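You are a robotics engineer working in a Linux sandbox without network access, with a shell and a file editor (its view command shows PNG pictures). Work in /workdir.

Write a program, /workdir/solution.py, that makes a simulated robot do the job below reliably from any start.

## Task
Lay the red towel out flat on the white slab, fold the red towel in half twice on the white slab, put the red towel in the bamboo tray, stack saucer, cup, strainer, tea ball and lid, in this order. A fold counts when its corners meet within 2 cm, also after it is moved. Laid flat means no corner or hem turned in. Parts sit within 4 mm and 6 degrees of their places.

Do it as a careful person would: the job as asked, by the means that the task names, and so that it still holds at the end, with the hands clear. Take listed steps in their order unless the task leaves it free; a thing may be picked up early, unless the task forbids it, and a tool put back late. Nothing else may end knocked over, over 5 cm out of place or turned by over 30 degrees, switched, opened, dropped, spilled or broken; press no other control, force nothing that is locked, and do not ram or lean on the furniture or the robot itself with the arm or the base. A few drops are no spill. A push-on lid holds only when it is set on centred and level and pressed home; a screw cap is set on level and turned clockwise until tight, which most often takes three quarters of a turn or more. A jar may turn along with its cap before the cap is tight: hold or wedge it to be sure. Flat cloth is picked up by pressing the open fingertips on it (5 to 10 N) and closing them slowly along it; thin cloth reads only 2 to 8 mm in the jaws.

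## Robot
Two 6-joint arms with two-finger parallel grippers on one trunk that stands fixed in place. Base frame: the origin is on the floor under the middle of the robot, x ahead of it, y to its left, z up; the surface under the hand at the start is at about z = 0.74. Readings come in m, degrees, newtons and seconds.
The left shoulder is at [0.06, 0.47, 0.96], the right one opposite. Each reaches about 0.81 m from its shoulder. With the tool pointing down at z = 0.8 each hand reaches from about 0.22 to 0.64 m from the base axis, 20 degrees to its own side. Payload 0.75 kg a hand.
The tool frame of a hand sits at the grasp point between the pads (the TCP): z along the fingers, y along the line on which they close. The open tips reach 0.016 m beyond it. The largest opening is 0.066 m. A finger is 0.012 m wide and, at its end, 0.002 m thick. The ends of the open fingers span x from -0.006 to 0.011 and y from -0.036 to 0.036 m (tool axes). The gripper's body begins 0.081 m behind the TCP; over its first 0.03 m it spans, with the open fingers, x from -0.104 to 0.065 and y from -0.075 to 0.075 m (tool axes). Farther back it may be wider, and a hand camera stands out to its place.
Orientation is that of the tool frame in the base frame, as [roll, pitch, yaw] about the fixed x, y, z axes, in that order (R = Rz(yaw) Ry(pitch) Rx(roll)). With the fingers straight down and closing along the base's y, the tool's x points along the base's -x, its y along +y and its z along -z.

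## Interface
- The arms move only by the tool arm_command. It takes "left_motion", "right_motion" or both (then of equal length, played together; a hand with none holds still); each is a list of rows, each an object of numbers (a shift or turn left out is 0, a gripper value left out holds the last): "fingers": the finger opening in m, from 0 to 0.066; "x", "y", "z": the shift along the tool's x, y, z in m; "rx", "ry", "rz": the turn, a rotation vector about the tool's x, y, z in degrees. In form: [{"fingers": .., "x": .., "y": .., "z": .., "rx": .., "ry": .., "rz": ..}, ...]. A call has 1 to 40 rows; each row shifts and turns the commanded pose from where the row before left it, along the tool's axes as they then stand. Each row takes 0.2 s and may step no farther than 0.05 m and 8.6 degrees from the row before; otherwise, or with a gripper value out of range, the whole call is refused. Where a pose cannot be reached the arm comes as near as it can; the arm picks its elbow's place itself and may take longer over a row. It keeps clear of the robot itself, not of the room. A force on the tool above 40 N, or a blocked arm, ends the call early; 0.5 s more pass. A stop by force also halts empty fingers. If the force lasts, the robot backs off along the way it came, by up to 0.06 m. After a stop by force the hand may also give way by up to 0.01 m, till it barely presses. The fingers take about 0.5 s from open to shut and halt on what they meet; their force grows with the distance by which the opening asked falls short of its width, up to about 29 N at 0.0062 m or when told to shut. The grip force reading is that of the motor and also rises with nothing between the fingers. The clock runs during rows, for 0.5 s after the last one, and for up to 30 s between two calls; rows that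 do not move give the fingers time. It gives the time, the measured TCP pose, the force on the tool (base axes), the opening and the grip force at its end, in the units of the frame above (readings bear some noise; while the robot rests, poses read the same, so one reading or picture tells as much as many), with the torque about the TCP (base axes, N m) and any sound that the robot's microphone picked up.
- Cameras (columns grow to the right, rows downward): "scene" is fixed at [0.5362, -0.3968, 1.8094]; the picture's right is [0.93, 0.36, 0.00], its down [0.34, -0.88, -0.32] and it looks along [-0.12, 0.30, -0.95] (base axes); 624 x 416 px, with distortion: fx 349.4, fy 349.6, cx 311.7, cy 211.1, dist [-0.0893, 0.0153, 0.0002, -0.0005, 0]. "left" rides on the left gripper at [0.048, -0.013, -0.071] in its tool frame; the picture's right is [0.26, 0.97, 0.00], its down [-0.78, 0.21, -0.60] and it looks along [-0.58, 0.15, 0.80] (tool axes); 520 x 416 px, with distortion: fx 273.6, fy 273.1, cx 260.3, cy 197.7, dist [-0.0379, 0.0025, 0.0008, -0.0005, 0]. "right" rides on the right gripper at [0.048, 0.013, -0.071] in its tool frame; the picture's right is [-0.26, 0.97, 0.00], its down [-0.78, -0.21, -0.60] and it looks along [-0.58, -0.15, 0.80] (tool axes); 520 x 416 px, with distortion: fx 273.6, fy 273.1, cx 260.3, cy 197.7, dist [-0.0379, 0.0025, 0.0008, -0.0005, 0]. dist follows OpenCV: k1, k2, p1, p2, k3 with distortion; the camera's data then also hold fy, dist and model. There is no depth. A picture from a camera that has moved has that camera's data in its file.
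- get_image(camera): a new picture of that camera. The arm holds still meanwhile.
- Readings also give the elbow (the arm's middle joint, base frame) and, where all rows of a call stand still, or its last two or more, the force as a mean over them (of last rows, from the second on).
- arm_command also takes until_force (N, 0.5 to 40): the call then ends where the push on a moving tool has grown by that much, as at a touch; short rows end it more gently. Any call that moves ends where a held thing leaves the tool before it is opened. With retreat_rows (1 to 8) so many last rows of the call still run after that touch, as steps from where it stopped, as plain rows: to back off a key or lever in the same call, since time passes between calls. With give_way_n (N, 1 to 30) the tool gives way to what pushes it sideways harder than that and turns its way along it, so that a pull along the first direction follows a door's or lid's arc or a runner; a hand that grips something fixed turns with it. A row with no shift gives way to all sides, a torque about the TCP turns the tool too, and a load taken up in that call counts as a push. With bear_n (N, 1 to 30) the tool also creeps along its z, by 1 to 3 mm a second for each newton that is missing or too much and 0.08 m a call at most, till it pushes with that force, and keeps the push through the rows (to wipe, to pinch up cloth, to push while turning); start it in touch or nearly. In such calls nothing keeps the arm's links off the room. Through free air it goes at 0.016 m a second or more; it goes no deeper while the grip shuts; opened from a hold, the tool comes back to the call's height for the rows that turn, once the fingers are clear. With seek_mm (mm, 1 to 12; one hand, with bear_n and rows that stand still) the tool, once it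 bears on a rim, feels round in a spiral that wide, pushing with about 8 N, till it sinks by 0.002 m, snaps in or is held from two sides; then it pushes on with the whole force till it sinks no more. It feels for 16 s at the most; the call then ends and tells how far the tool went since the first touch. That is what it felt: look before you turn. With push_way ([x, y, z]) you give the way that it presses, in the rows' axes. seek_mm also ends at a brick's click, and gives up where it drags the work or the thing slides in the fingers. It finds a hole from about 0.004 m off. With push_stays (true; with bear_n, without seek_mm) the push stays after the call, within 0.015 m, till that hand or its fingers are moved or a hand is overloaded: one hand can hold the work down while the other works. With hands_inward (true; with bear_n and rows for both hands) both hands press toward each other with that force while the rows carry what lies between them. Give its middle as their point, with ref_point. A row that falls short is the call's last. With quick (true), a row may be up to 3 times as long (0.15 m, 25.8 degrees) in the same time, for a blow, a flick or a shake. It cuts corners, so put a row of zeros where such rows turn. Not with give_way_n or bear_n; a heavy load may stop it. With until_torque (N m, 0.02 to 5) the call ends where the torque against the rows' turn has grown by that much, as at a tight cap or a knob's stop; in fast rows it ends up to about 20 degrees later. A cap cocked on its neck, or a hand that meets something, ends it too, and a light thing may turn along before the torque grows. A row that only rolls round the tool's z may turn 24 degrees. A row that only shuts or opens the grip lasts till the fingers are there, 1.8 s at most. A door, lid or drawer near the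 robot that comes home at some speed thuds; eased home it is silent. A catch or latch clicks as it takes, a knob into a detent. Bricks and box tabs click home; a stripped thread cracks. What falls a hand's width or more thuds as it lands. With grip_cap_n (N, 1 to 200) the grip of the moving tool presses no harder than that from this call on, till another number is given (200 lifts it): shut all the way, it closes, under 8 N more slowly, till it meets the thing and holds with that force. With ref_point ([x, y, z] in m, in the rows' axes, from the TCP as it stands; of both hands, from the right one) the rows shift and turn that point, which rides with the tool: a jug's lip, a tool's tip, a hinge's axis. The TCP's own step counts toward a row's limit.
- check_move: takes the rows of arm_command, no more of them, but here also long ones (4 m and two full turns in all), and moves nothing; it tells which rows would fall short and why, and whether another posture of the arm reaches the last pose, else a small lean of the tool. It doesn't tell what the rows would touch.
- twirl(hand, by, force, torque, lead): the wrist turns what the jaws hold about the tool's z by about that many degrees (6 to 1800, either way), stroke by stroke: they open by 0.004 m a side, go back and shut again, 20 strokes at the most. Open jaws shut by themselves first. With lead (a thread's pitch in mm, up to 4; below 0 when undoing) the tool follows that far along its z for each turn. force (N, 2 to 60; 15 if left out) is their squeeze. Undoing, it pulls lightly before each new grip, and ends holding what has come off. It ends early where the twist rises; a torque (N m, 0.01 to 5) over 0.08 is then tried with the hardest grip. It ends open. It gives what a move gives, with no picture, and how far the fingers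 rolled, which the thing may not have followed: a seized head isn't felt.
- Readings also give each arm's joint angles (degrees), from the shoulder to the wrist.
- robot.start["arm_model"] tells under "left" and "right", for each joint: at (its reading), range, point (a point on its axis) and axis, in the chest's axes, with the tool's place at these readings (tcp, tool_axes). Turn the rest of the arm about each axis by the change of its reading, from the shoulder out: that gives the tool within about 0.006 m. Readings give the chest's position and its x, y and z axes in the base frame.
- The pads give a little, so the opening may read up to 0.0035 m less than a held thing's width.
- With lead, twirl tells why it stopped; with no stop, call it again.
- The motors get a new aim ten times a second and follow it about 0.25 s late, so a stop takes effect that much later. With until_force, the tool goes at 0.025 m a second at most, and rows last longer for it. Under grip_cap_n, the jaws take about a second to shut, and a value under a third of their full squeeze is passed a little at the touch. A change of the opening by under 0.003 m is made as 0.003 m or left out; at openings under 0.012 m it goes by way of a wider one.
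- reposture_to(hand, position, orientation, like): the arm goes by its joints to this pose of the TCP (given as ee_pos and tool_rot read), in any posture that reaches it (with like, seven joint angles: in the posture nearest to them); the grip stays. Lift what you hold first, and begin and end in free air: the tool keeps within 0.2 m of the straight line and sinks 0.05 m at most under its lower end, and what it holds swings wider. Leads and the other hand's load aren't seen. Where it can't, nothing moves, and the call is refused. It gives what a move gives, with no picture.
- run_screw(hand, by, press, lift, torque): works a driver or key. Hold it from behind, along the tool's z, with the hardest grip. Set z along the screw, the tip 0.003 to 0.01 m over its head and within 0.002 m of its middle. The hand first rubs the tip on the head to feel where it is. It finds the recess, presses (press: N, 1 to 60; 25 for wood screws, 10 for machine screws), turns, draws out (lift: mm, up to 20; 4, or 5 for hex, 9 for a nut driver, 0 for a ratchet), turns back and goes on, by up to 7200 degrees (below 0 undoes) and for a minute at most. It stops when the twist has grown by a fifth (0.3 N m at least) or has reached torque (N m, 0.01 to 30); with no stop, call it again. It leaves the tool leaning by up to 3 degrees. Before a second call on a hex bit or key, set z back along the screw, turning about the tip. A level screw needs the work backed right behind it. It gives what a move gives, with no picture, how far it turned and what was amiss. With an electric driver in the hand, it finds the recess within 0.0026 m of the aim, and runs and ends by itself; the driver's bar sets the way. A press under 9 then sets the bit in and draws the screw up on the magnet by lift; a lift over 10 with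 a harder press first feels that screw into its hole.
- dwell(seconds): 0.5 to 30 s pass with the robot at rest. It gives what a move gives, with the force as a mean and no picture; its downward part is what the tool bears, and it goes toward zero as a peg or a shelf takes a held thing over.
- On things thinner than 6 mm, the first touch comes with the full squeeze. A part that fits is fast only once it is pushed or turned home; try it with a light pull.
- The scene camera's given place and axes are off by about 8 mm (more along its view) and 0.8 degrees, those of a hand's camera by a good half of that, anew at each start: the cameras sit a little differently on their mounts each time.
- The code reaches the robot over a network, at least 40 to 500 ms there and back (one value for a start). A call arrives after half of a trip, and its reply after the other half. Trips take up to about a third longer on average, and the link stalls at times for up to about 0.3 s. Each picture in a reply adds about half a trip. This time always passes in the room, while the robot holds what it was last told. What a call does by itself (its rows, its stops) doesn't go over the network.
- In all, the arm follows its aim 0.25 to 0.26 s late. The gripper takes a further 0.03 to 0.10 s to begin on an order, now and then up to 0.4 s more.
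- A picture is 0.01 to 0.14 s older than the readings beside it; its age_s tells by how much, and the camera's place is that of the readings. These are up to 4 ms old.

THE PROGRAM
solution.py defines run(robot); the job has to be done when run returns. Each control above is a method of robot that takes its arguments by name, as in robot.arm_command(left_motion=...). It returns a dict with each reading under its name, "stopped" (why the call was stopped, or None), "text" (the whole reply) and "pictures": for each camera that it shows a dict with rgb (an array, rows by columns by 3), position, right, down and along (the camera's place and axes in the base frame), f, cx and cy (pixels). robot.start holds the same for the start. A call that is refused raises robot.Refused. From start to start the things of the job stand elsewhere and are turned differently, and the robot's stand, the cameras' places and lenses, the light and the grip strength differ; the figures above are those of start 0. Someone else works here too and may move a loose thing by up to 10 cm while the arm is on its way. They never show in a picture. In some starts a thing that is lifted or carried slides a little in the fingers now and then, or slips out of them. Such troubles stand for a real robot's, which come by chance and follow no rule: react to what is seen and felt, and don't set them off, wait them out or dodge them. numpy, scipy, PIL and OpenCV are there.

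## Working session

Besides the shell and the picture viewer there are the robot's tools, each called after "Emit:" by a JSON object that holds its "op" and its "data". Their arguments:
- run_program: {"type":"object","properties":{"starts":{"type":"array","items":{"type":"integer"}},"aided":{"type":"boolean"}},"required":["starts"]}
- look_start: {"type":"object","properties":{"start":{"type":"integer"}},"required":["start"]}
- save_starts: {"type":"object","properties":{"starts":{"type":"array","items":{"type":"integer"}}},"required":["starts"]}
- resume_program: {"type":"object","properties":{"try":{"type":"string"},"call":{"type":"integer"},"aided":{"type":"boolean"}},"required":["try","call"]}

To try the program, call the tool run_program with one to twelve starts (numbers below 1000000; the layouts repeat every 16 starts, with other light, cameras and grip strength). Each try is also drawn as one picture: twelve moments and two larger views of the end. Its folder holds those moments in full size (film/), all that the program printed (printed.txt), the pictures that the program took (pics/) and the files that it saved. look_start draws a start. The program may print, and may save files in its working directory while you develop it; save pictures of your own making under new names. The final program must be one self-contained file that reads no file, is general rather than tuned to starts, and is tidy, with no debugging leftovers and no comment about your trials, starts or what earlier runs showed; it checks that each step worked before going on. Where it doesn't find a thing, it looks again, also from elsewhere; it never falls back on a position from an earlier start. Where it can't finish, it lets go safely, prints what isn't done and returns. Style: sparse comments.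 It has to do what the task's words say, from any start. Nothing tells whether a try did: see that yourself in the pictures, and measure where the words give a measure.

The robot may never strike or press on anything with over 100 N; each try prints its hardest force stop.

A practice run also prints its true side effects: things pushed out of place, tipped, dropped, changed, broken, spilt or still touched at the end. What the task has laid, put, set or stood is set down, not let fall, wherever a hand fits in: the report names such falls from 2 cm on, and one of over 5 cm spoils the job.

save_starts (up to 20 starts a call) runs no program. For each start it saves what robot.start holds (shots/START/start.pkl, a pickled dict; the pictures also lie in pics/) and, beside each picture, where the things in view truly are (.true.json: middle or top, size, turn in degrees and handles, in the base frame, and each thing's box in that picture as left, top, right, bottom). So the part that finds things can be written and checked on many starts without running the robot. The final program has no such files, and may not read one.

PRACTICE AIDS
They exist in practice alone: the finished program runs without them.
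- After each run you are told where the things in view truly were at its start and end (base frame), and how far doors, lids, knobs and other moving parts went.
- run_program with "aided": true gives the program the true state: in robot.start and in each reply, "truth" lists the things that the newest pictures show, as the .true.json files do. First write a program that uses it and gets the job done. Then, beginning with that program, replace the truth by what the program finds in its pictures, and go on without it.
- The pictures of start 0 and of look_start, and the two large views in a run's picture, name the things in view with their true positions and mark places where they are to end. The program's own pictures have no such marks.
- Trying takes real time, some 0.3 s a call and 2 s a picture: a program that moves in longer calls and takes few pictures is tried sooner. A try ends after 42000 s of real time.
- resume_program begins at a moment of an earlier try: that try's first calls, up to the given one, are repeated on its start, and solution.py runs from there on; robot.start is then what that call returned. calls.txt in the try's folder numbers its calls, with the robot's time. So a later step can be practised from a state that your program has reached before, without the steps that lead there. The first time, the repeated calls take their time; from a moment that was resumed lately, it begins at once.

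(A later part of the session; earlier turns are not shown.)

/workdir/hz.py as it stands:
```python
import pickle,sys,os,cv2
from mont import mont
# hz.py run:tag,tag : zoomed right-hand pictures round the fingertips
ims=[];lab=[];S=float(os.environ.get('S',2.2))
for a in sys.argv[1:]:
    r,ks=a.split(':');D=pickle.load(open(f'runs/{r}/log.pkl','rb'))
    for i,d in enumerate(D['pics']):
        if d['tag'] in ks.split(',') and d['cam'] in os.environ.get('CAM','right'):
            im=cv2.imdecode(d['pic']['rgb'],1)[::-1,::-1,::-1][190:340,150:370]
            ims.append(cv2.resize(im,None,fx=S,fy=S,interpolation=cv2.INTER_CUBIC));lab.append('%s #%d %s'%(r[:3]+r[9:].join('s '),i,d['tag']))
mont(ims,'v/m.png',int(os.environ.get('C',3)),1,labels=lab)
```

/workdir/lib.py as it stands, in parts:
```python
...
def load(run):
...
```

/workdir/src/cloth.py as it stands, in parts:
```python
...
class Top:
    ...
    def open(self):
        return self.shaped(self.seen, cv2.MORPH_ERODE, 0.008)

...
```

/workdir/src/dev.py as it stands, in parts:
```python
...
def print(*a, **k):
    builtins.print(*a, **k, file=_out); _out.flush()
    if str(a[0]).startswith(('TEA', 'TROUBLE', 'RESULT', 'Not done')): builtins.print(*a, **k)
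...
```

```bash
cd /workdir && cat chain.py; cat sw.py; python3 -c "import mujoco" ; nproc
```

```text
import numpy as np
def sim(paths,N,l,n=60,seed=0,trace=False):
    """paths: (P,K,2) knots (ahead, rise over the hang length) every 0.2 s. Gives share without tuck for each curl class."""
    rg=np.random.default_rng(seed); P=len(paths); paths=np.repeat(np.array(paths,float),n,0); B=len(paths); T=lambda a:np.tile(a,P)
    k=T(rg.uniform(3,12,n))*9.81*l; drag=T(rg.uniform(0.5,6,n)); mu=T(rg.uniform(0.08,0.35,n)); tau=T(rg.uniform(0.025,0.075,n)); visc=T(rg.uniform(0.001,0.004,n))*k
    curl=np.radians(T(np.linspace(25,100,n))); two=T(np.arange(n)%3)/2
    thp=np.zeros((N-1,B)); thp[-1]=curl*(1-0.7*two); thp[-2]=curl*0.5*two
    ang=np.r_[np.zeros((1,B)),np.cumsum(thp,0)]
    h=paths[:,0,0]+1j*(paths[:,0,1]+N*l); h1=h.copy()
    z=h+np.r_[np.zeros((1,B)),np.cumsum(-1j*l*np.exp(1j*ang),0)]; v=0*z; dt=0.002; old=thp.copy(); tr=[]
    K=paths.shape[1]; global FIRST; FIRST=np.full((B,3),np.nan)
    for i in range(-150,int((K-1)*0.2/dt)+150):
        t=np.clip(i*dt/0.2,0,K-1.001); j=int(t); c=paths[:,j]+(t-j)*(paths[:,j+1]-paths[:,j])
        h1+=(c[:,0]+1j*(c[:,1]+N*l)-h1)*dt/tau; h+=(h1-h)*dt/tau
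        d=np.diff(z,axis=0); u=d/abs(d); th=np.angle(u[1:]/u[:-1]); th=old+(th-old+np.pi)%(2*np.pi)-np.pi
        thp=np.clip(thp,th-0.6,th+0.6); M=k*(th-thp)+visc*(th-old)/dt+3*k*(th-np.clip(th,-2.9,2.9)); old=th
        f=np.zeros_like(z); a=-M/l*1j*u[1:]; b=-M/l*1j*u[:-1]; f[2:]+=a; f[:-2]+=b; f[1:-1]-=a+b
        v+=(f-9.81j-(drag if i>0 else 25)*v)*dt; p=z+v*dt; push=np.zeros(z.shape)
        for _ in range(4):
            for s in (0,1):
                p[0]=h; d=p[s+1::2]-p[s:-1:2]; e=d*(1-l/abs(d))*0.5; p[s+1::2]-=e; p[s:-1:2]+=e
            up=np.maximum(-p.imag,0); push+=up; p+=1j*up
        p-=np.clip((p-z).real,-mu*push,mu*push); p[0]=h
        new=np.isnan(FIRST[:,0])&(push.sum(0)>0); FIRST[new]=np.c_[-np.degrees(np.angle(u[-1]*1j)-thp[-2:].sum(0)),v[-1].real*100,v[-1].imag*100][new]
        v=(p-z)/dt; z=p
        if trace and i%25==0: tr.append(z.copy())
    u=np.diff(z,axis=0)[-3:]; ok=((u.real/abs(u))<-0.3).all(0).reshape(P,n)
    return (ok,np.array(tr)) if trace else ok
def pad(p,end,K=8):
    p=list(p)
    while len(p)<K: p.append((p[-1][0]+0.025,max(p[-1][1]-0.015,end)))
    return p
if __name__=='__main__':
    C={'now':[(-.025,.028),(-.07,.031),(-.11,.031),(-.09,.013),(-.03,-.024),(.03,-.064),(.07,-.087)],
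       'meant':[(-.025,.028),(-.085,.031),(-.12,.031),(0,-.042),(.065,-.085)],
       'no windup':[(-.12,.02),(0.01,-.04),(.11,-.095)],
       'no windup flat':[(-.12,.012),(0.02,-.025),(.13,-.095)],
       'one':[(-.02,.02),(-.12,.02),(0.01,-.04),(.11,-.095)],
       'one flat':[(-.02,.02),(-.12,.01),(0.02,-.025),(.13,-.095)],
       'one big':[(.02,.02),(-.12,.015),(0.01,-.045),(.11,-.095)],
       'two':[(.05,.02),(-.02,.02),(-.12,.015),(0.01,-.045),(.11,-.095)],
       'two b':[(.02,.02),(-.07,.02),(-.12,.015),(0.01,-.045),(.11,-.095)],
       'two c':[(-.025,.02),(-.085,.02),(-.12,.015),(0.01,-.045),(.11,-.095)],
       'two flat':[(.02,.02),(-.07,.02),(-.12,.01),(0.02,-.025),(.13,-.095)],
       'slow':[(-.05+0.02*i,.01-0.015*i) for i in range(8)]}
    for N,l in ((7,0.0169),(11,0.01625)):
        ok=sim([pad(p,-N*l+0.015,10) for p in C.values()],N,l,150)
        for c,o,f in zip(C,ok,FIRST.reshape(len(C),-1,3)): print(N,'%-16s'%c,o.reshape(5,-1).mean(1).round(2),'angle',np.percentile(f[:,0],[10,50,90]).round(),'vx',np.percentile(f[:,1],[10,50,90]).round(),'vz',np.median(f[:,2]).round())
import pickle,types
exec('\n'.join('' if l.endswith('#D') and not l.startswith('V =') else l for n in 'base cam calib cloth towel ridge flat tray fold'.split() for l in open(f'src/{n}.py').read().split('\n')))
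np.set_printoptions(precision=1, suppress=True, linewidth=200)
start=pickle.load(open('shots/0/start.pkl','rb'))
def send(self,tracks,free=True,gain=1,**o):
    for steps in zip(*tracks.values()):
        s=''
        for h,(q,g) in zip(tracks,steps):
            b=h.order; a=h.order_for(q); h.q=q; h.gap=0.003; r=np.array(h.row(b,a))
            s+='%s tip %s tilt %2.0f len %3.0f turn %2.0f dq %-30s| '%(h.name[0],(h.tip*1e3).round().astype(int),np.degrees(np.arccos(min(1,-h.pose[1][2,2]))),np.linalg.norm(r[:3])*1e3,np.linalg.norm(r[3:]),np.degrees(a-b).round().astype(int))
        if o.get('quick'): print(s)
    return True
Rig.send=send
for y in (-0.035,0.01,-0.09):
    rig=Rig(types.SimpleNamespace(start=start)); rig.slab=np.array([0.448,y+0.02,0.74]); rig.border=y+0.26; park(rig); print('fold 1',y)
    r=Ridge(rig,[0.41,y],180,{h:-0.174*h.side for h in rig.hands}); r.hang(0.125); r.lay([0.355,y],180.0,0.125,(0,0,0,ROLL))
print('fold 2')
r=Ridge(rig,[0.43,-0.085],-140,{h:-0.046*h.side for h in rig.hands},34); r.hang(0.178,28); r.lay([0.33,-0.01],-175,0.178,(36,24,12,0))
print('lay out'); rig.slab[1]=0; rig.border=0.24; swing_down(rig,0.30,0.297,0.32)
2
```

```bash
cd /workdir && for r in runs/161_start* runs/165_start*; do echo "$r $(grep TEA $r/mine.txt | cut -d, -f5)"; awk '/^tea ball/{f=1} /^lid/{f=0} f' $r/mine.txt | grep -E "at grip|down|ball \[|SLIP" | cut -c1-90 | tr '\n' ';' | sed 's/  */ /g'; echo; done
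```

```text
runs/161_start32  ('1.4'
 at grip [-0.7 -0.7 -0.1] tilt 0 gap 0.0252 4.1; at grip [ 1.1 -0.5 0.7] tilt 0 gap 0.0247 5.9; down [ 0.3 1.1 19.7] [ 0. -1.1 2.9]; ball [2.2 1.2 0. ] T[ 0.3 -0.5 -0.7] t25;
runs/161_start33  ('1.0'
 at grip [-0.6 -0. -0.6] tilt 0 gap 0.0248 8.6; at grip [ 0.9 -0.3 -0.5] tilt 0 gap 0.0253 5.2; down [ 0. 0.1 21.7] [ 1.5 -0.8 3.7]; ball [0.7 0.7 0. ] T[0.4 0.4 3.5] t25;
runs/161_start34  ('3.6'
 at grip [-0.8 -0.3 -0.7] tilt 0 gap 0.025 7.0; at grip [ 0.3 -1.2 0.6] tilt 0 gap 0.025 4.1; down [-0.2 1. 17.2] [1.3 0.6 3.6]; ball [-0.6 2.9 0. ] T[ 0.5 -0.9 0.6] t25;
runs/161_start35  ('1.0'
 at grip [ 0.1 0.3 -0.7] tilt 0 gap 0.025 5.7; at grip [-1. 0.1 0.1] tilt 0 gap 0.025 7.6; down [-0.1 -0.2 18.5] [ 4.8 -3.5 -3.7]; ball [ 0.7 -1.3 0. ] T[ 0.2 -0.4 0.3] t25;
runs/161_start36  ('3.2'
 at grip [-0.8 -0.7 -0.6] tilt 0 gap 0.0251 8.2; at grip [-0.2 1.5 -0.6] tilt 0 gap 0.0243 8.4; down [-0.1 0.2 21.2] [-3.3 3. 0.2]; ball [-0.7 3.4 0. ] T[1.2 0.9 0.6] t25;
runs/161_start37  ('1.0'
 at grip [1.1 0.3 0.6] tilt 0 gap 0.0246 8.1; at grip [-0.3 1.4 -0.4] tilt 0 gap 0.0252 8.0; down [ 1. 0.2 19.4] [0.8 0.4 2.1]; ball [ 2. -0.4 0. ] T[ 0.5 0. -0.5] t25;
runs/161_start38  ('1465.5'
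 at grip [ 0.3 -2. 3.5] tilt 0 gap 0.0243 7.6; SLIP 0.0 [0.4549 0.3682 0.7856]; spot tea ball [(array([0.54 , 0.414 , 0.7392]), 0.12773451209068298)]; see tea ball [0.5537 0.4165 0.7391] tilt 0 support 0.57 T[ -310.6 -1188.7 742. ] t25; spot tea ball [(array([0.542 , 0.416 , 0.7392]), 0.11815119534730911)]; spot tea ball [(array([0.286 , 0.288 , 0.7492]), 0.16342227160930634)]; see tea ball [0.2884 0.2855 0.7391] tilt 0 support 0.62 T[ -575.9 -1319.7 742. ] t25; see tea ball [0.2883 0.2852 0.7391] tilt 0 support 0.60 T[ -576. -1320. 742.] t25; see tea ball [0.2885 0.2925 0.7391] tilt 0 support 0.55 T[ -575.8 -1312.7 742. ] t25; spot tea ball [(array([0.2823, 0.2852, 0.7492]), 0.1642298549413681)]; see tea ball [0.2884 0.2958 0.7391] tilt 0 support 0.52 T[ -575.9 -1309.4 742. ] t25; spot tea ball [(array([0.2823, 0.2852, 0.7492]), 0.15240201354026794)]; spot tea ball [(array([0.284 , 0.286 , 0.7492]), 0.1376952975988388)]; see tea ball [0.2827 0.2785 0.7392] tilt 0 support 0.52 T[ -581.6 -1326.7 742. ] t25; spot tea ball [(array([0.282 , 0.284 , 0.7492]), 0.16416022181510925)]; spot tea ball [(array([0.286 , 0.288 , 0.7492]), 0.13883449137210846)]; see tea ball [0.286 0.2895 0.7492] tilt 0 support 0.63 T[ -578.3 -1315.7 752. ] t25; see tea ball [0.2884 0.2917 0.7391] tilt 0 support 0.53 T[ -575.9 -1313.6 742. ] t25; spot tea ball [(array([0.286 , 0.2875, 0.7492]), 0.12929680943489075)]; spot tea ball [(array([0.284 , 0.286 , 0.7492]), 0.1358301192522049)]; see tea ball [0.2879 0.2944 0.7391] tilt 0 support 0.55 T[ -576.5 -1310.8 742. ] t25; spot tea ball [(array([0.288 , 0.284 , 0.7392]), 0.15081629157066345)]; spot tea ball [(array([0.286 , 0.288 , 0.7492]), 0.15957415103912354)]; see tea ball [0.2885 0.2887 0.7391] tilt 0 support 0.62 T[ -575.8 -1316.5 742. ] t25; see tea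 ball [0.2889 0.2875 0.7392] tilt 0 support 0.65 T[ -575.4 -1317.7 742. ] t25; see tea ball [0.2829 0.2785 0.7391] tilt 0 support 0.57 T[ -581.4 -1326.8 742. ] t25; spot tea ball [(array([0.2829, 0.2855, 0.7492]), 0.18627811968326569)]; see tea ball [0.288 0.2914 0.7391] tilt 0 support 0.55 T[ -576.3 -1313.8 742. ] t25; spot tea ball [(array([0.2849, 0.2875, 0.7492]), 0.17379255592823029)]; spot tea ball [(array([0.284 , 0.286 , 0.7492]), 0.14569193124771118)]; see tea ball [0.2885 0.2896 0.7392] tilt 0 support 0.57 T[ -575.9 -1315.6 742. ] t25; spot tea ball [(array([0.282 , 0.284 , 0.7492]), 0.16848158836364746)]; spot tea ball [(array([0.286 , 0.288 , 0.7492]), 0.15494205057621002)]; see tea ball [0.2887 0.2853 0.7392] tilt 0 support 0.62 T[ -575.7 -1319.9 742. ] t25; see tea ball [0.2885 0.2848 0.7392] tilt 0 support 0.58 T[ -575.8 -1320.4 742. ] t25;
runs/161_start39  ('8.1'
 at grip [ 1. -0.7 0.6] tilt 18 gap 0.025 4.5; at grip [ 0.4 -1. -0.8] tilt 18 gap 0.0253 3.8; down [-0.6 -0.4 18.7] [-13.4 3.8 4.6]; ball [ 3.7 -3.3 0. ] T[ 5. 0.6 -0.7] t136;
runs/161_start40  ('0.0'
 at grip [-0.6 1.3 -2.7] tilt 12 gap 0.0246 8.1; at grip [-0.1 -0.7 0.2] tilt 0 gap 0.0246 7.5; down [-0.3 0.7 20.3] [ 0.9 -1.2 2.2]; ball [ 0.2 -1. 0. ] T[ 0.2 -0.1 -0. ] t25;
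runs/161_start41  ('0.0'
 at grip [ 0.5 -0.5 0.9] tilt 0 gap 0.0241 7.8; at grip [-0.1 -0.5 -0.4] tilt 0 gap 0.0248 7.9; down [-0.7 0.6 19.3] [ 1.6 -1.1 2.7]; ball [ 1.5 -0.3 0. ] T[ 1.5 -2.2 0.6] t25;
runs/161_start42  ('1.0'
 at grip [ 0.1 1.1 -0.1] tilt 0 gap 0.0244 8.1; at grip [0.6 0.2 0.2] tilt 0 gap 0.0252 3.4; down [ 0.2 0.5 18.2] [ 0.2 -0.5 3.2]; ball [ 0.9 -0.4 0. ] T[-0.9 -0.7 0.1] t25;
runs/161_start43  ('3.2'
 at grip [-0.5 0.5 -1.5] tilt 0 gap 0.0249 6.7; at grip [ 0.3 -0.1 -0.8] tilt 0 gap 0.0249 6.4; down [-0.5 -0.8 17.8] [ 1.3 -1. 3.4]; ball [-0.5 2.4 0. ] T[0.6 1.1 0.7] t25;
runs/165_start44  ('3.2'
 at grip [ 1.5 -0.1 -0.9] tilt 0 gap 0.0249 6.5; at grip [0.5 0.3 0. ] tilt 0 gap 0.0249 5.0; down [ 0.4 -0.2 21.7] [-3.8 1.3 0.6]; ball [-0.5 -0.1 0. ] T[ 0.8 -0.1 1. ] t32;
runs/165_start45  ('1.0'
 at grip [-0.3 1.3 0.2] tilt 0 gap 0.0249 5.5; at grip [0.2 0.2 0.7] tilt 0 gap 0.0253 5.4; down [-0.4 0.2 21.4] [ 1.4 -0.4 2.1]; ball [-0.5 -0.9 0. ] T[ 0.5 -0.7 -0.1] t25;
runs/165_start46  ('1.0'
 at grip [-0.5 -0.3 0.1] tilt 0 gap 0.025 5.5; at grip [-0.1 -0.3 -0.4] tilt 0 gap 0.0252 4.5; down [ 0.1 0.5 23.4] [0.2 0.6 3. ]; ball [ 0.7 -1.3 0. ] T[ 0.5 -0.7 -0.4] t25;
runs/165_start47  ('2.0'
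 at grip [ 0.2 -0.7 -0.9] tilt 0 gap 0.0248 5.3; at grip [-0.3 0. -0.3] tilt 0 gap 0.0251 5.2; down [ 0.3 0.1 23.3] [ 1.6 -0.2 2.8]; ball [-0.4 -0.9 0. ] T[ 0.5 0.1 -0.6] t25;
runs/165_start48  ('2.2'
 at grip [ 0.6 -0.6 -0.3] tilt 0 gap 0.0248 4.5; at grip [1.3 0. 0.3] tilt 0 gap 0.0252 6.2; down [-0.7 0.1 19.8] [-5. 2.9 2. ]; ball [ 0.6 -0.8 0. ] T[-0.7 0.7 0.4] t32;
runs/165_start49  ('4.5'
 at grip [-0.9 -0.1 -0.5] tilt 0 gap 0.025 5.9; at grip [ 0.4 1.1 -0.6] tilt 0 gap 0.0248 6.1; down [-0.1 0.3 20. ] [0.8 0.5 2.6]; ball [-1. 4.9 0. ] T[0.5 1.6 3.6] t25;
runs/165_start50  ('1.0'
 at grip [-0.7 -0.8 0.2] tilt 0 gap 0.0248 8.4; at grip [-1. 0.4 -0.3] tilt 0 gap 0.0251 4.1; down [-0.7 -0.8 23.3] [ 5.1 -3.5 -3.5]; ball [-0.3 -1. 0. ] T[0. 0.1 0.4] t25;
runs/165_start51  ('4.5'
 at grip [-0.1 1.3 -0.4] tilt 0 gap 0.0252 4.2; at grip [ 0. -0.4 0.2] tilt 0 gap 0.0254 4.7; down [ 0.2 -1.1 21.7] [-4.4 2. 0.4]; ball [ 1.7 -1. 0. ] T[-0.7 -0.5 -0. ] t25;
runs/165_start52  ('1.4'
 at grip [ 0.1 0.4 -0.1] tilt 0 gap 0.025 6.8; at grip [-0.4 0.3 0.3] tilt 0 gap 0.0252 4.1; down [ 0.6 -1. 21.3] [ 1. -0.3 3.4]; ball [ 0.3 -1. 0. ] T[1.6 0.1 0.5] t25;
runs/165_start53  ('0.0'
 at grip [-0.1 -0.4 1.5] tilt 0 gap 0.0249 7.5; at grip [0.3 0.2 0.2] tilt 0 gap 0.0252 6.8; down [ 0.1 -1. 21. ] [ 1.2 -1.7 3.5]; ball [ 1. -1.7 0. ] T[ 0.3 -0.7 -0.5] t25;
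runs/165_start54  ('4.1'
 at grip [ 0.1 -0.3 -0.9] tilt 0 gap 0.025 5.6; at grip [ 0.2 0. -0.4] tilt 0 gap 0.0252 6.3; down [ 0.4 -0.7 21.9] [ 1.1 -0.9 0.2]; ball [ 0.7 -1.3 0. ] T[ 0.1 0.3 -0.1] t25;
runs/165_start55  ('6.1'
 at grip [-0.5 0.5 1. ] tilt 15 gap 0.025 5.9; at grip [ 0.8 -0.7 0. ] tilt 15 gap 0.025 5.5; down [ 0.9 0.5 20.3] [18. -4.2 1.7]; ball [-1.3 -0.7 0. ] T[ 1.7 -2.1 -0.3] t34;
```

```bash
cd /workdir && sed -n 1,45p src/parts.py; grep -n "def ball_in" -A22 src/parts.py
```

```text
# ---------------------------------------------------------------- seeing the tea things

BOARD_TOP = 0.01
ROUND = np.array([direction(a) for a in range(0, 360, 6)])


class Part:
    """A round thing. Its rings are (radius, height over the foot, thickness, side on which green lies: 1 inside, -1 outside, 0 any).

    grip is (width, height, how far the fingertips go past it, force); seat is the foot's height over that of the part it stands in."""

    def __init__(self, name, radius, height, rings, grip=None, base=None, seat=0.0):
        self.name, self.radius, self.height, self.rings = name, radius, height, np.array(rings)
        self.grip, self.base, self.seat = grip, base, seat
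        self.foot, self.home, self.axis, self.placed = None, None, UP, False


def tea_set():
    saucer = Part('saucer', 0.051, 0.0145, [(0.0504, 0.0145, 0.003, 1), (0.0272, 0.012, 0, 0)])
    cup = Part('cup', 0.031, 0.066, [(0.0273, 0.066, 0, -1), (0.031, 0.066, 0, 0)], (0.062, 0.06, 0.012, 22), saucer, 0.005)
    strainer = Part('strainer', 0.0314, 0.043, [(0.0314, 0.043, 0.002, 0), (0.0231, 0.043, 0, 0)], (0.0628, 0.042, 0.006, 12), cup, 0.0255)
    ball = Part('tea ball', 0.013, 0.026, [(0.0123, 0.0113, 0, 0)], (0.026, 0.0113, 0.004, 6), strainer, 0.002)
    lid = Part('lid', 0.032, 0.033, [(0.0322, 0.01, 0.003, 0), (0.0083, 0.031, 0, 0)], (0.017, 0.024, 0.007, 22), strainer, 0.036)
    return saucer, cup, strainer, ball, lid


PARTS = SAUCER, CUP, STRAINER, BALL, LID = tea_set()


def greenness(rgb):
    r, g, b = np.moveaxis(rgb, -1, 0)
    return (g - np.maximum(r, b)) / (g + 0.1)


def likeness(top, part):
    """How much the surroundings of each point look like this part from above, and how much of them is seen."""
    def mean(image, inner, outer):
        r = np.hypot(*np.mgrid[-32:33, -32:33]) * top.step
        kernel = ((r >= inner) & (r <= outer)).astype(np.float32)
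        total, area = (cv2.filter2D((m * top.seen).astype(np.float32), -1, kernel / kernel.sum(), borderType=cv2.BORDER_CONSTANT) for m in (image, 1))
        return np.maximum(total, 0) / np.maximum(area, 0.2)

    rgb = cv2.GaussianBlur(top.rgb, (0, 0), 0.6)
172:def ball_in(view, floor):
173-    """The tea ball's foot on the strainer's floor, or None."""
174-    top = Top(view, floor + BALL.rings[0, 1] * UP, 0.025, 0.0005)
175-    r, _, b = np.moveaxis(cv2.GaussianBlur(top.rgb, (0, 0), 1.5), -1, 0)
176-    brown = (r - b) / (r + 0.05)
177-    if top.value(brown, floor + 0.003 * ROUND).mean() < 0.065:
178-        return None
179-    spots = floor + np.concatenate([k * ROUND for k in np.arange(0, 0.008, 0.0005)])
180-    inner, outer = (top.value(brown, spots[:, None] + k * ROUND) for k in (0.012, 0.0145))
181-    return spots[np.argmax(np.sqrt(np.maximum(inner - outer, 0)).mean(1))]
```

```bash
cd /workdir && cat > bl.py <<'E'
import pickle,sys,glob,numpy as np
for pat in sys.argv[1:]:
  for f in sorted(glob.glob(f'runs/{pat}*/log.pkl')):
    D=pickle.load(open(f,'rb')); S=None; s=f[5:-8]+':'; last=None
    for d in D['pics']:
        T={t['name']:t for t in d['truth'] or []}
        S=T.get('tea strainer',S)
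        b=T.get('pressed tea ball')
        if b and S:
            e=(np.array(b['centre'])-S['centre'])*1000
            if np.hypot(*e[:2])<15 and e[2]<40:
                k='%s t%d S%s'%(e.round().astype(int).tolist(),b['tilt'],(np.array(S['centre'][:2])*1000).round().astype(int).tolist())
                if k!=last: s+=' | %s@%d %s'%(d['tag'],d['clock'],k)
                last=k
    print(s)
E
python3 bl.py 165 161
```

```text
165_start44: | down@1180 [1, 0, 12] t32 S[302, 357] | inspect@1185 [0, 0, -8] t32 S[302, 357] | inspect@1214 [-1, 3, -7] t25 S[302, 357]
165_start45: | down@993 [0, 0, 12] t27 S[342, 299] | inspect@999 [-1, 0, -7] t25 S[342, 299] | down@1023 [0, 0, -7] t26 S[341, 299] | inspect@1029 [-1, 0, -8] t25 S[341, 299]
165_start46: | down@1159 [1, -1, 13] t25 S[312, 286] | inspect@1164 [0, -1, -7] t25 S[312, 286] | down@1187 [1, -2, -7] t27 S[312, 286] | inspect@1191 [0, -1, -7] t25 S[312, 286]
165_start47: | down@773 [2, 0, 13] t25 S[392, 292] | inspect@780 [0, -2, -7] t25 S[392, 293] | inspect@798 [0, -1, -7] t25 S[392, 293] | down@808 [-1, 0, -7] t25 S[392, 292] | inspect@814 [-2, 0, -8] t25 S[392, 292]
165_start48: | place@1109 [0, 1, 38] t24 S[319, 258] | down@1120 [2, -1, 9] t24 S[318, 259] | inspect@1128 [2, -2, -8] t32 S[318, 259] | inspect@1142 [2, 1, -7] t25 S[318, 259] | down@1151 [2, 1, -7] t25 S[319, 259]
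165_start49: | down@729 [1, 1, 12] t32 S[305, 364] | inspect@736 [-2, 4, -7] t25 S[306, 364] | down@757 [0, 4, -7] t33 S[305, 364] | inspect@761 [-2, 4, -7] t25 S[305, 364]
165_start50: | down@1101 [1, -3, 14] t27 S[314, 349] | inspect@1108 [0, -1, -7] t25 S[314, 348] | down@1131 [-1, -1, -8] t26 S[314, 348] | inspect@1136 [0, -1, -7] t25 S[313, 348]
165_start51: | down@536 [2, -1, 12] t26 S[343, 299] | inspect@542 [3, 0, -7] t25 S[343, 299] | down@573 [3, 0, -8] t25 S[345, 297] | inspect@578 [2, 6, -7] t33 S[344, 299] | place@588 [2, 4, -7] t25 S[343, 298] | down@599 [2, 4, -8] t24 S[340, 301] | inspect@603 [2, 4, -8] t25 S[341, 301]
165_start52: | down@863 [1, -1, 13] t25 S[302, 361] | inspect@869 [-1, -1, -7] t25 S[302, 361] | down@895 [0, -1, -7] t24 S[301, 361] | inspect@900 [-1, -1, -7] t25 S[301, 361]
165_start53: | down@1123 [1, -2, 11] t25 S[367, 245] | inspect@1129 [1, 0, -7] t25 S[367, 244] | down@1168 [3, 0, -7] t34 S[366, 244] | inspect@1173 [0, 0, -7] t25 S[366, 244]
165_start54: | place@645 [3, 2, 40] t25 S[324, 244] | down@651 [1, -2, 11] t25 S[324, 244] | inspect@657 [2, -1, -7] t25 S[323, 244] | inspect@676 [0, -1, -7] t25 S[324, 244] | down@682 [1, -4, -9] t33 S[324, 244] | inspect@687 [1, -4, -8] t32 S[324, 244]
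165_start55: | place@1115 [-1, -1, 40] t30 S[679, 282] | down@1126 [0, 0, 10] t30 S[679, 283] | inspect@1133 [-2, -1, -7] t34 S[678, 283] | inspect@1136 [-5, -2, -7] t25 S[678, 283] | down@1162 [-6, -1, -7] t25 S[678, 282]
161_start32: | place@1248 [4, 0, 39] t28 S[318, 259] | down@1251 [3, 0, 9] t27 S[318, 259] | inspect@1257 [1, 1, -7] t25 S[319, 260] | down@1279 [1, 2, -7] t34 S[319, 259] | inspect@1283 [-1, 1, -7] t25 S[319, 260]
161_start33: | place@1218 [1, 0, 40] t26 S[306, 365] | down@1223 [1, 1, 13] t25 S[306, 365] | inspect@1229 [1, 0, -7] t25 S[306, 366]
161_start34: | down@1186 [1, 1, 7] t32 S[315, 348] | inspect@1193 [-2, 3, -7] t25 S[316, 348] | down@1216 [-1, 3, -7] t24 S[315, 348] | inspect@1221 [-2, 3, -7] t25 S[315, 348]
161_start35: | down@1149 [1, 0, 9] t26 S[345, 300] | inspect@1156 [1, -1, -7] t25 S[344, 300] | down@1187 [2, -1, -7] t28 S[345, 300] | inspect@1194 [0, -1, -8] t25 S[345, 300]
161_start36: | place@1297 [-1, 0, 40] t32 S[302, 361] | down@1302 [1, 0, 11] t31 S[302, 361] | inspect@1308 [-1, 4, -7] t25 S[302, 360] | down@1338 [0, 1, -8] t33 S[301, 360] | inspect@1343 [-1, 3, -7] t25 S[301, 361]
161_start37: | place@1314 [1, 3, 40] t26 S[368, 244] | down@1321 [2, 0, 9] t26 S[368, 244] | inspect@1328 [2, 0, -7] t25 S[368, 244] | down@1356 [4, -1, -7] t34 S[367, 245] | inspect@1361 [1, 0, -8] t25 S[367, 245]
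161_start38:
161_start39: | down@1140 [5, 0, 8] t27 S[678, 281] | inspect@1148 [2, -5, -6] t136 S[679, 283] | inspect@1150 [3, -6, -7] t137 S[679, 283] | down@1167 [3, -6, -8] t137 S[681, 282] | inspect@1172 [4, -7, -7] t137 S[681, 282]
161_start40: | down@947 [2, 0, 9] t26 S[426, 219] | inspect@954 [0, 0, -7] t25 S[427, 219]
161_start41: | down@1425 [1, 0, 8] t25 S[303, 278] | inspect@1430 [0, 0, -7] t25 S[304, 278]
161_start42: | down@899 [1, 0, 10] t25 S[283, 248] | inspect@905 [1, 0, -7] t25 S[283, 248] | down@945 [1, 0, -7] t25 S[282, 248]
161_start43: | down@1497 [1, 0, 8] t33 S[382, 340] | inspect@1503 [0, 2, -7] t25 S[382, 340] | down@1526 [1, 3, -7] t34 S[382, 340] | inspect@1531 [-1, 3, -7] t25 S[382, 340]
```

```bash
cd /workdir && cat > bl2.py <<'E'
import pickle,sys,glob,numpy as np
for pat in sys.argv[1:]:
  for f in sorted(glob.glob(f'runs/{pat}*/log.pkl')):
    D=pickle.load(open(f,'rb')); s=f[5:-8]+':'; on=False; p0=None;n=0
    for d in D['pics']:
        T={t['name']:t for t in d['truth'] or []}
        b=T.get('pressed tea ball')
        if not b: continue
        c=np.array(b['centre'])*1000
        if p0 is None: p0=c; s+=' t%d'%b['tilt']
        if d['tag'] in('inspect','pick','place','down') and np.linalg.norm(c-p0)>30 and n<7:
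            if n==0: p1=c
            n+=1; e=(c-p1).round().astype(int).tolist(); s+=' | %s@%d %s t%d'%(d['tag'][:4],d['clock']%100,e if np.linalg.norm(e)<15 else '',b['tilt'])
    print(s)
E
python3 bl2.py 165 161
```

```text
165_start44: t13 | insp@57 [0, 0, 0] t32 | pick@59 [0, 0, 0] t32 | insp@69  t32 | plac@71  t33 | down@80  t32 | insp@85  t32 | insp@90  t32
165_start45: t13 | insp@75 [0, 0, 0] t26 | pick@77 [0, 0, 0] t25 | insp@87  t26 | plac@89  t27 | down@93  t27 | insp@99  t25 | insp@3  t25
165_start46: t13 | insp@43 [0, 0, 0] t25 | pick@45 [0, 0, 0] t25 | insp@54  t25 | plac@56  t25 | down@59  t25 | insp@64  t25 | insp@68  t25
165_start47: t13 | insp@49 [0, 0, 0] t25 | pick@52 [0, 0, 0] t25 | insp@64  t26 | plac@67  t25 | down@73  t25 | insp@80  t25 | insp@84  t25
165_start48: t13 | insp@92 [0, 0, 0] t25 | pick@94 [0, 0, 0] t25 | insp@6  t24 | plac@9  t24 | down@20  t24 | insp@28  t32 | insp@31  t32
165_start49: t13 | insp@10 [0, 0, 0] t32 | pick@12 [0, 0, 0] t32 | insp@23  t32 | plac@25  t32 | down@29  t32 | insp@36  t25 | insp@39  t25
165_start50: t13 | insp@82 [0, 0, 0] t25 | pick@84 [0, 0, 0] t25 | insp@94  t26 | plac@97  t27 | down@1  t27 | insp@8  t25 | insp@11  t25
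165_start51: t13 | insp@19 [0, 0, 0] t25 | pick@21 [0, 0, 0] t25 | insp@30  t25 | plac@32  t26 | down@36  t26 | insp@42  t25 | insp@47  t25
165_start52: t13 | insp@38 [0, 0, 0] t25 | pick@40 [0, 0, 0] t25 | insp@52  t25 | plac@55  t26 | down@63  t25 | insp@69  t25 | insp@74  t25
165_start53: t13 | insp@7 [0, 0, 0] t25 | pick@9 [0, 0, 0] t25 | insp@18  t25 | plac@21  t26 | down@23  t25 | insp@29  t25 | insp@33  t25
165_start54: t13 | insp@30 [0, 0, 0] t25 | pick@32 [0, 0, 0] t25 | insp@42  t25 | plac@45  t25 | down@51  t25 | insp@57  t25 | insp@61  t25
165_start55: t13 | insp@94 [0, 0, 0] t25 | pick@98 [0, 0, 0] t25 | insp@12  t31 | plac@15  t30 | down@26  t30 | insp@33  t34 | insp@36  t25
161_start32: t13 | insp@34 [0, 0, 0] t25 | pick@36 [0, 0, 0] t25 | insp@46  t28 | plac@48  t28 | down@51  t27 | insp@57  t25 | insp@60  t25
161_start33: t13 | insp@1 [0, 0, 0] t25 | pick@3 [0, 0, 0] t25 | insp@15  t25 | plac@18  t26 | down@23  t25 | insp@29  t25 | insp@33  t25
161_start34: t13 | insp@59 [0, 0, 0] t32 | pick@61 [0, 0, 0] t32 | insp@77  t31 | plac@80  t33 | down@86  t32 | insp@93  t25 | insp@97  t25
161_start35: t13 | insp@24 [0, 0, 0] t25 | pick@26 [0, 0, 0] t25 | insp@42  t25 | plac@44  t25 | down@49  t26 | insp@56  t25 | insp@60  t25
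161_start36: t13 | insp@83 [0, 0, 0] t32 | pick@85 [0, 0, 0] t32 | insp@95  t31 | plac@97  t32 | down@2  t31 | insp@8  t25 | insp@12  t25
161_start37: t13 | insp@98 [0, 0, 0] t25 | pick@0 [0, 0, 0] t25 | insp@11  t25 | plac@14  t26 | down@21  t26 | insp@28  t25 | insp@32  t25
161_start38: t13 | insp@90 [0, 0, 0] t25 | insp@19 [0, 0, 0] t25 | pick@22 [0, 0, 0] t25 | insp@24 [0, 0, 0] t25 | pick@26 [0, 0, 0] t25 | insp@28 [0, 0, 0] t25 | insp@30 [0, 0, 0] t25
161_start39: t13 | insp@6 [0, 0, 0] t25 | pick@10 [0, 0, 0] t25 | insp@23  t28 | plac@26  t27 | down@40  t27 | insp@48  t136 | insp@50  t137
161_start40: t13 | insp@30 [0, 0, 0] t25 | pick@32 [0, 0, 0] t25 | insp@42  t25 | plac@44  t26 | down@47  t26 | insp@54  t25 | insp@57  t25
161_start41: t13 | insp@8 [0, 0, 0] t25 | pick@10 [0, 0, 0] t25 | insp@19  t24 | plac@21  t24 | down@25  t25 | insp@30  t25 | insp@34  t25
161_start42: t12 | down@17 [0, 0, 0] t6 | down@17 [0, 0, 0] t6 | insp@76 [0, 0, 0] t6 | insp@79 [0, 0, 0] t6 | pick@82 [0, 0, 0] t6 | insp@94 [0, 0, 0] t6 | plac@97 [0, 0, 0] t6
161_start43: t13 | insp@77 [0, 0, 0] t32 | pick@78 [0, 0, 0] t32 | insp@91  t32 | plac@93  t33 | down@97  t33 | insp@3  t25 | insp@7  t25
```

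```bash
cd /workdir && grep -h "^!!" runs/165*/mine.txt | cut -c1-200 | sort | uniq -c | sort -rn | head -20; awk '/^lid/{f=1} f' runs/165_start51/mine.txt | cut -c1-170; awk '/^lid/{f=1} f' runs/165_start54/mine.txt | cut -c1-170; grep -h FAILED runs/165*/mine.txt | cut -c1-220
```

```text
      1 !! hands 9 mm apart 268.8
      1 !! hands 8 mm apart 499.5
      1 !! hands 6 mm apart 673.5
      1 !! hands 5 mm apart 740.4
      1 !! hands 5 mm apart 676.3
      1 !! hands 12 mm apart 741.7
      1 !! hands 12 mm apart 426.0
      1 !! hands 12 mm apart 425.0
      1 !! hands 12 mm apart 422.9
      1 !! hands 12 mm apart 421.6
      1 !! hands 12 mm apart 415.7
      1 !! hands 11 mm apart 579.2
      1 !! hands 11 mm apart 509.6
      1 !! hands 11 mm apart 427.1
      1 !! hands 11 mm apart 423.9
      1 !! hands 11 mm apart 274.4
      1 !! hands 10 mm apart 278.1
      1 !! hands 1 mm apart 753.4
      1 !! hands -7 mm apart 508.4
      1 !! call not played 573.1 stopped in row 2 (left hand): the force on the tool passed its limit at 42 N (the readings are from after the stop); the commanded pose is now the measured one []
lid 542.9
   at grip [-0.5 -0.5 -1. ] tilt 30 gap 0.0159 18.7
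   in hand [ 2.8 -0.3  0.1] [-0.1  0.1 -0. ] [0.76 0.72] 0.0159 T[-0.4 -1.   0.2] t4
   see strainer [0.3422 0.3025 0.7856] tilt 1 support 0.81 T[-4.1  2.1  3.7] t0
   base moved [-4.8  1.7  3.6]
   low [0. 0. 0.] nan
!! call not played 573.1 stopped in row 2 (left hand): the force on the tool passed its limit at 42 N (the readings are from after the stop); the commanded pose is now th
   down [ 2.8 -1.5  7.1] [0.3 0.8 2.6]
   see lid [0.3491 0.2995 0.8162] tilt 3 support 0.85 T[ 0.1 -0.2 -1.7] t0
   at grip [ 0.5 -0.9  0.7] tilt 0 gap 0.0157 18.8
   low [ 5.7 -2.4 -0.1] 1.0
   down [-0.5  0.1  2.9] [ 6.3 -3.3 -3.4]
   see lid [0.345  0.3013 0.816 ] tilt 3 support 0.84 T[ 0.1 -0.3 -1.9] t0
TEA [('2.2', '31'), ('1.4', '14'), ('4.5', '-8'), ('0.0', '31')] 606.6
lid 657.2
   at grip [ 0.1 -0.2 -0.6] tilt 0 gap 0.0154 20.6
   in hand [1.7 0.7 3.4] [-4.8 -0.4 -0.3] [0.66 0.82] 0.0154 T[1.7 0.9 1.2] t4
   see strainer [0.3271 0.2423 0.7783] tilt 0 support 0.96 T[ 0.9  0.1 -0.6] t0
   low [ 0.5 -0.4 -0.1] 1.0
   down [-0.2  0.8  2.5] [ 0.3 -0.5  3.5]
   see lid [0.3276 0.2431 0.814 ] tilt 1 support 0.87 T[ 1.4  1.2 -0.9] t0
TEA [('0.0', '31'), ('1.4', '14'), ('4.1', '-8'), ('0.0', '31')] 690.1
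FAILED Slip() ['stow 1696', 'folded 1629'] 477.4
FAILED Slip() ['flatten 1529', 'take_diagonal 1299', 'take_end 1207', 'end_of 1170'] 512.4
FAILED Slip() ['flatten 1529', 'take_diagonal 1299', 'take_end 1207', 'end_of 1170'] 665.3
FAILED Slip() ['flatten 1538'] 1044.4
FAILED Trouble('it did not come out neatly folded') ['put_towel_away 2206'] 1046.5
FAILED Slip() ['flatten 1538'] 270.3
FAILED Slip() ['stow 1696', 'folded 1629'] 543.2
FAILED Slip() ['flatten 1529', 'take_diagonal 1299', 'take_end 1207', 'end_of 1170'] 579.6
FAILED Slip() ['flatten 1529', 'take_diagonal 1299', 'take_end 1212', 'straddling 1184'] 675.2
FAILED Slip() ['flatten 1538'] 975.6
FAILED Trouble('it did not come out neatly folded') ['put_towel_away 2206'] 977.8
FAILED Slip() ['second_fold 1656'] 523.8
FAILED Slip() ['stow 1696', 'folded 1629'] 892.1
FAILED Trouble('it did not come out neatly folded') ['put_towel_away 2206'] 894.3
FAILED Slip() ['stow 1696', 'folded 1629'] 459.1
FAILED Trouble('the hands would meet') ['flatten 1529', 'take_diagonal 1300', 'stretch 1270', 'draw 911', 'go 264', 'send 734', 'send 224'] 508.4
FAILED Slip() ['second_fold 1656'] 947.4
FAILED Trouble('it did not come out neatly folded') ['put_towel_away 2206'] 954.9
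FAILED Slip() ['second_fold 1656'] 388.7
FAILED Slip() ['flatten 1538'] 971.4
FAILED Trouble('it did not come out neatly folded') ['put_towel_away 2206'] 973.4
FAILED Slip() ['flatten 1538'] 304.6
FAILED Slip() ['flatten 1529', 'take_diagonal 1290', 'trail 1253', 'draw 914'] 337.6
FAILED Trouble('the hands would meet') ['flatten 1533', 'smooth 1499', 'sweep_out 1367', 'sweep 1346', 'go 264', 'send 734', 'send 224'] 499.5
FAILED Slip() ['stow 1696', 'folded 1629'] 940.8
FAILED Trouble('it did not come out neatly folded') ['put_towel_away 2206'] 942.8
```

```bash
cd /workdir && awk '/FAILED/{n++} n>=1 && n<=3' runs/165_start44/mine.txt | cut -c1-190 | head -90
```

```text
FAILED Slip() ['stow 1696', 'folded 1629'] 477.4
   tray [ 0.3617 -0.5154  0.7585] -94.0 0.75
   tray [ 0.3622 -0.5166  0.7585] -95.0 0.73
  [flatten #87 t=482] [[446, -417, 7], [437, -407, 18], [441, -404, 14], [445, -408, 7]] open 0.26 top 0.761
   sheet 0.499 yaw -8 [117.  93.  95. 107.] [ -4. 207.   0. 218.] [5. 5. 6. 8.] [ -5. 206.] 141
   sheet 0.249 yaw -8 [117.  93.  95. 107.] [131. 207. 135. 218.] [5. 5. 6. 8.] [130. 206.] 141
  pinch right [ 0.361  -0.4762] tilt 0 down [ 1.   0.5 -1.1] shut [ 3.6  1.1 -0.3] gap 0.0111 28.6 (0.0111, 28.6) t 491.0
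  hangs 0.320 T 0.023
FAILED Slip() ['flatten 1529', 'take_diagonal 1299', 'take_end 1207', 'end_of 1170'] 512.4
   tray [ 0.3624 -0.5142  0.7585] -95.0 0.91
   tray [ 0.3612 -0.5167  0.7585] -96.0 0.89
  [flatten #92 t=530] [[383, -40, 1], [293, -14, 1], [351, -10, 1], [374, -32, 1]] open 0.19 top 0.774
   sheet 0.193 yaw -29 [112.  98.  94. 110.] [116. 256. 138. 259.] [16. 10.  6.  3.] [132. 248.] 151
  pinch right [ 0.3432 -0.1646] tilt 0 down [ 0.1 -0.9 -0.4] shut [2.5 1.7 0.6] gap 0.0054 18.2 (0.0066, 7.8) t 547.9
  hangs 0.220 T 0.160
  [take_diagonal #95 t=580] [[451, -3, 3], [522, 8, 28], [499, 17, 1], [480, 13, 1]] open 0.16 top 0.805
   end [ 0.453  -0.0032] T c0 3
  pinch left [ 0.4701 -0.017 ] tilt 16 down [ 6.  -6.6 11.9] shut [ 2.2 -4.3  8.2] gap 0.0108 29.0 (0.0108, 29.0) t 596.7
  hangs 0.220 T 0.019
  [take_diagonal #98 t=622] [[493, 178, 9], [547, 181, 8], [533, 179, 1], [510, 185, 1]] open 0.16 top 0.792
   end [0.387  0.0688] T c0 152
  pinch right [0.4082 0.0747] tilt 20 down [1.5 4.1 6.2] shut [4.7 2.5 6.1] gap 0.006 18.3 (0.0069, 10.0) t 646.2
  hangs 0.320 T 0.123
FAILED Slip() ['flatten 1529', 'take_diagonal 1299', 'take_end 1207', 'end_of 1170'] 665.3
   tray [ 0.3624 -0.5142  0.7585] -95.0 0.91
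   tray [ 0.3612 -0.5167  0.7585] -95.5 0.89
  [flatten #105 t=683] [[450, -87, 1], [473, -85, 26], [473, -87, 10], [478, -73, 3]] open 0.19 top 0.787
   sheet 0.187 yaw -41 [ 99. 113. 130. 132.] [115. 264. 138. 274.] [22.  6. 12.  7.] [123. 255.] 145
  pinch right [ 0.3987 -0.003 ] tilt 0 down [ 2.6 -0.4 -0.2] shut [-0.4  1.3 -0.6] gap 0.0018 28.5 (0.0018, 28.5) t 696.7
  hangs 0.426 T 0.393
   end [ 0.3589 -0.009 ] T c0 18
  pinch left [ 0.3772 -0.0213] tilt 1 down [ 2.2 -2.7  6.5] shut [ 3.1 -4.7  8.8] gap 0.0033 17.2 (0.0054, 4.3) t 729.3
  taut 0.357 ['T c0 20', 'T c1 94']
  hangs 0.357 T 0.307
   end [ 0.3499 -0.055 ] T c1 77
  pinch right [ 0.3602 -0.0355] tilt 0 down [2.6 1.1 0.9] shut [3.6 2.8 2.8] gap 0.0078 14.6 (0.0078, 14.6) t 774.7
  taut 0.356 ['T c0 19', 'T c2 47']
  hangs 0.342 T 0.291
   end [0.3915 0.0257] T c0 17
  pinch left [0.4104 0.0144] tilt 0 down [ 1.8 -4.6  2. ] shut [ 5.2 -2.7  2.2] gap 0.0042 22.9 (0.0051, 6.2) t 830.0
  taut 0.340 ['T c3 6', 'T c2 45']
  hangs 0.369 T 0.303
   end [ 0.4379 -0.076 ] T c1 100
  pinch right [ 0.4389 -0.054 ] tilt 0 down [1.5 1.1 2. ] shut [0.1 2.2 1.6] gap 0.0024 29.0 (0.0024, 29.0) t 883.1
  taut 0.357 ['T c3 6', 'T c1 59']
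  hangs 0.387 T 0.342
   end [0.3999 0.041 ] T c3 16
  pinch left [0.4131 0.0234] tilt 0 down [ 2.3 -4.1  3.4] shut [ 6.7 -3.1  4.3] gap 0.0033 27.1 (0.0045, 3.7) t 937.2
  taut 0.362 ['T c3 25', 'T c1 74']
  hangs 0.360 T 0.304
   end [ 0.3939 -0.081 ] T c1 99
  pinch right [ 0.3954 -0.059 ] tilt 0 down [-0.7  0.1 -0.4] shut [-1.5  0.7 -0.1] gap 0.0024 29.1 (0.0024, 29.1) t 989.1
  taut 0.355 ['T c0 25', 'T c1 48']
  [take_long_edge #130 t=1007] [[255, 209, 23], [282, -106, 3], [360, -134, 3], [258, 208, 30]] open 0.27 top 0.788
   end [ 0.365  -0.1282] T c2 5
  pinch right [ 0.3491 -0.113 ] tilt 0 down [ 0.8 -0.4 -0.1] shut [ 0.6 -0.8 -0.6] gap 0.0021 28.9 (0.0021, 28.9) t 1022.8
  taut 0.321 ['T c0 25', 'T c2 19']
  [smooth #133 t=1044] [[259, 202, 1], [456, -68, 1], [304, -145, 7], [273, 203, 4]] open 0.39 top 0.774
   sheet 0.401 yaw 21 [112.  89.  65. 131.] [172.  36. 103.  86.] [ 3. 20. 11. 35.] [153.  61.] 151
  [flatten #134 t=1044] [[259, 202, 1], [456, -68, 1], [304, -145, 7], [273, 203, 4]] open 0.39 top 0.774
   sheet 0.401 yaw 21 [112.  91.  65. 129.] [172.  36. 103.  87.] [ 3. 20. 11. 35.] [153.  61.] 151
```

```bash
cd /workdir && for r in runs/165_start*; do awk -v r=${r:14} '/^spun/{f=1; print r, substr($0,index($0,"[["),100)} f&&/down|shut|grip/{printf "%s;", $0} /grip/{if(f)print ""; f=0} f&&/^pinched/{printf " GAPS %s %s;", $(NF-1), $NF}' $r/mine.txt | sed 's/  */ /g'; done; CAM="left right" S=1.7 C=4 python3 hz.py 165_start{46,55,48,52,50}:"half shut"
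```

```text
44 [[198, 66, 2], [-195, 64, 9], [-199, 66, 5], [196, 67, 1]]
 down left [-2.4 0.5 4.1] tilt 34; down right [-0.7 -0.7 1.6] tilt 34; shut [(0.006, 7.3), (0.0045, 6.3)]; GAPS 0.0045 0.0039; grip [22.9, 28.0];
45 [[199, 63, 2], [-194, 70, 4], [-198, 65, 3], [198, 65, 1]]
 down left [-1.6 2. 6.5] tilt 35; down right [-0.9 -1.6 1.8] tilt 31; shut [(0.0046, 6.8), (0.004, 2.7)]; GAPS 0.0039 0.003; grip [19.8, 22.0];
46 [[-194, 65, 4], [196, 66, 2], [197, 64, 1], [-182, 50, 1]]
 down left [-0.2 0.5 3.6] tilt 34; down right [ 0.3 -0.3 0.8] tilt 34; shut [(0.0022, 33.4), (0.0046, 32.1)]; GAPS 0.0022 0.0046; grip [33.4, 32.1];
47 [[200, 68, 3], [-196, 68, 1], [-202, 64, 2], [192, 65, 9]]
 down left [ 0.7 -0.3 0.6] tilt 34; down right [-0. -0.6 6.3] tilt 31; shut [(0.0038, 23.0), (0.0041, 3.9)]; GAPS 0.0038 0.0035; grip [22.9, 22.9];
48 [[-198, 63, 1], [194, 65, 4], [199, 60, 1], [-193, 66, 1]]
 down left [-1.2 -0.9 0.1] tilt 34; down right [-2.5 1.4 5.9] tilt 34; shut [(0.0022, 20.7), (0.0022, 21.1)]; GAPS 0.0022 0.0022; grip [20.7, 21.1];
48 [[-198, 65, 1], [193, 67, 1], [195, 63, 3], [-191, 65, 3]]
 down left [-1.6 -1. 0.1] tilt 34; down right [-0.1 -0.1 4. ] tilt 34; shut [(0.0061, 2.2), (0.0029, 20.8)]; GAPS 0.004 0.0029; grip [15.2, 21.2];
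49 [[-198, 68, 1], [197, 65, 1], [196, 66, 2], [-196, 66, 3]]
 down left [0.3 0.6 0.9] tilt 34; down right [-3.9 0.9 6.8] tilt 34; shut [(0.004, 24.7), (0.0038, 7.0)]; GAPS 0.004 0.0036; grip [24.9, 24.6];
50 [[196, 71, 10], [-195, 65, 8], [-200, 68, 5], [196, 65, 7]]
 down left [0.2 0.4 3.5] tilt 34; down right [-4.4 0.2 3. ] tilt 34; shut [(0.004, 33.1), (0.005, 33.2)]; GAPS 0.004 0.005; grip [33.1, 33.2];
50 [[-198, 66, 3], [188, 68, 2], [195, 67, 1], [-199, 66, 1]]
 down left [1.5 5.7 9.4] tilt 35; down right [-1. 1.3 2.7] tilt 34; shut [(0.0046, 7.6), (0.0036, 4.5)]; GAPS 0.0036 0.0023; grip [28.1, 33.0];
51 [[-198, 64, 9], [196, 66, 3], [200, 66, 1], [-196, 67, 1]]
 down left [-0.1 -0.5 0.1] tilt 34; down right [-0.4 -0.3 0.9] tilt 34; shut [(0.0059, 4.4), (0.0036, 9.7)]; GAPS 0.0045 0.0032; grip [20.3, 29.8];
52 [[197, 64, 4], [-194, 67, 12], [-199, 66, 4], [194, 70, 1]]
 down left [0.1 2.1 5.3] tilt 35; down right [-0.5 -0.7 1.8] tilt 34; shut [(0.0018, 32.8), (0.0021, 33.4)]; GAPS 0.0018 0.0021; grip [32.8, 33.4];
52 [[199, 64, 2], [-195, 67, 1], [-197, 68, 8], [196, 67, 3]]
 down left [-0.2 0.2 0.6] tilt 34; down right [-1.1 -0.7 3.4] tilt 34; shut [(0.006, 5.1), (0.0029, 32.9)]; GAPS 0.0036 0.0029; grip [32.9, 33.4];
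54 [[-196, 63, 5], [194, 67, 2], [198, 65, 1], [-198, 65, 1]]
 down left [-0.4 0.5 3.4] tilt 34; down right [-3.1 0.1 8.1] tilt 29; shut [(0.0041, 25.3), (0.0066, 10.7)]; GAPS 0.0041 0.0057; grip [24.8, 24.4];
55 [[-194, 67, 5], [195, 65, 5], [200, 64, 5], [-195, 69, 1]]
 down left [1.2 4. 2.8] tilt 35; down right [-3.1 0.2 7.1] tilt 34; shut [(0.0018, 23.4), (0.0044, 2.4)]; GAPS 0.0018 0.0034; grip [24.3, 24.3];
```

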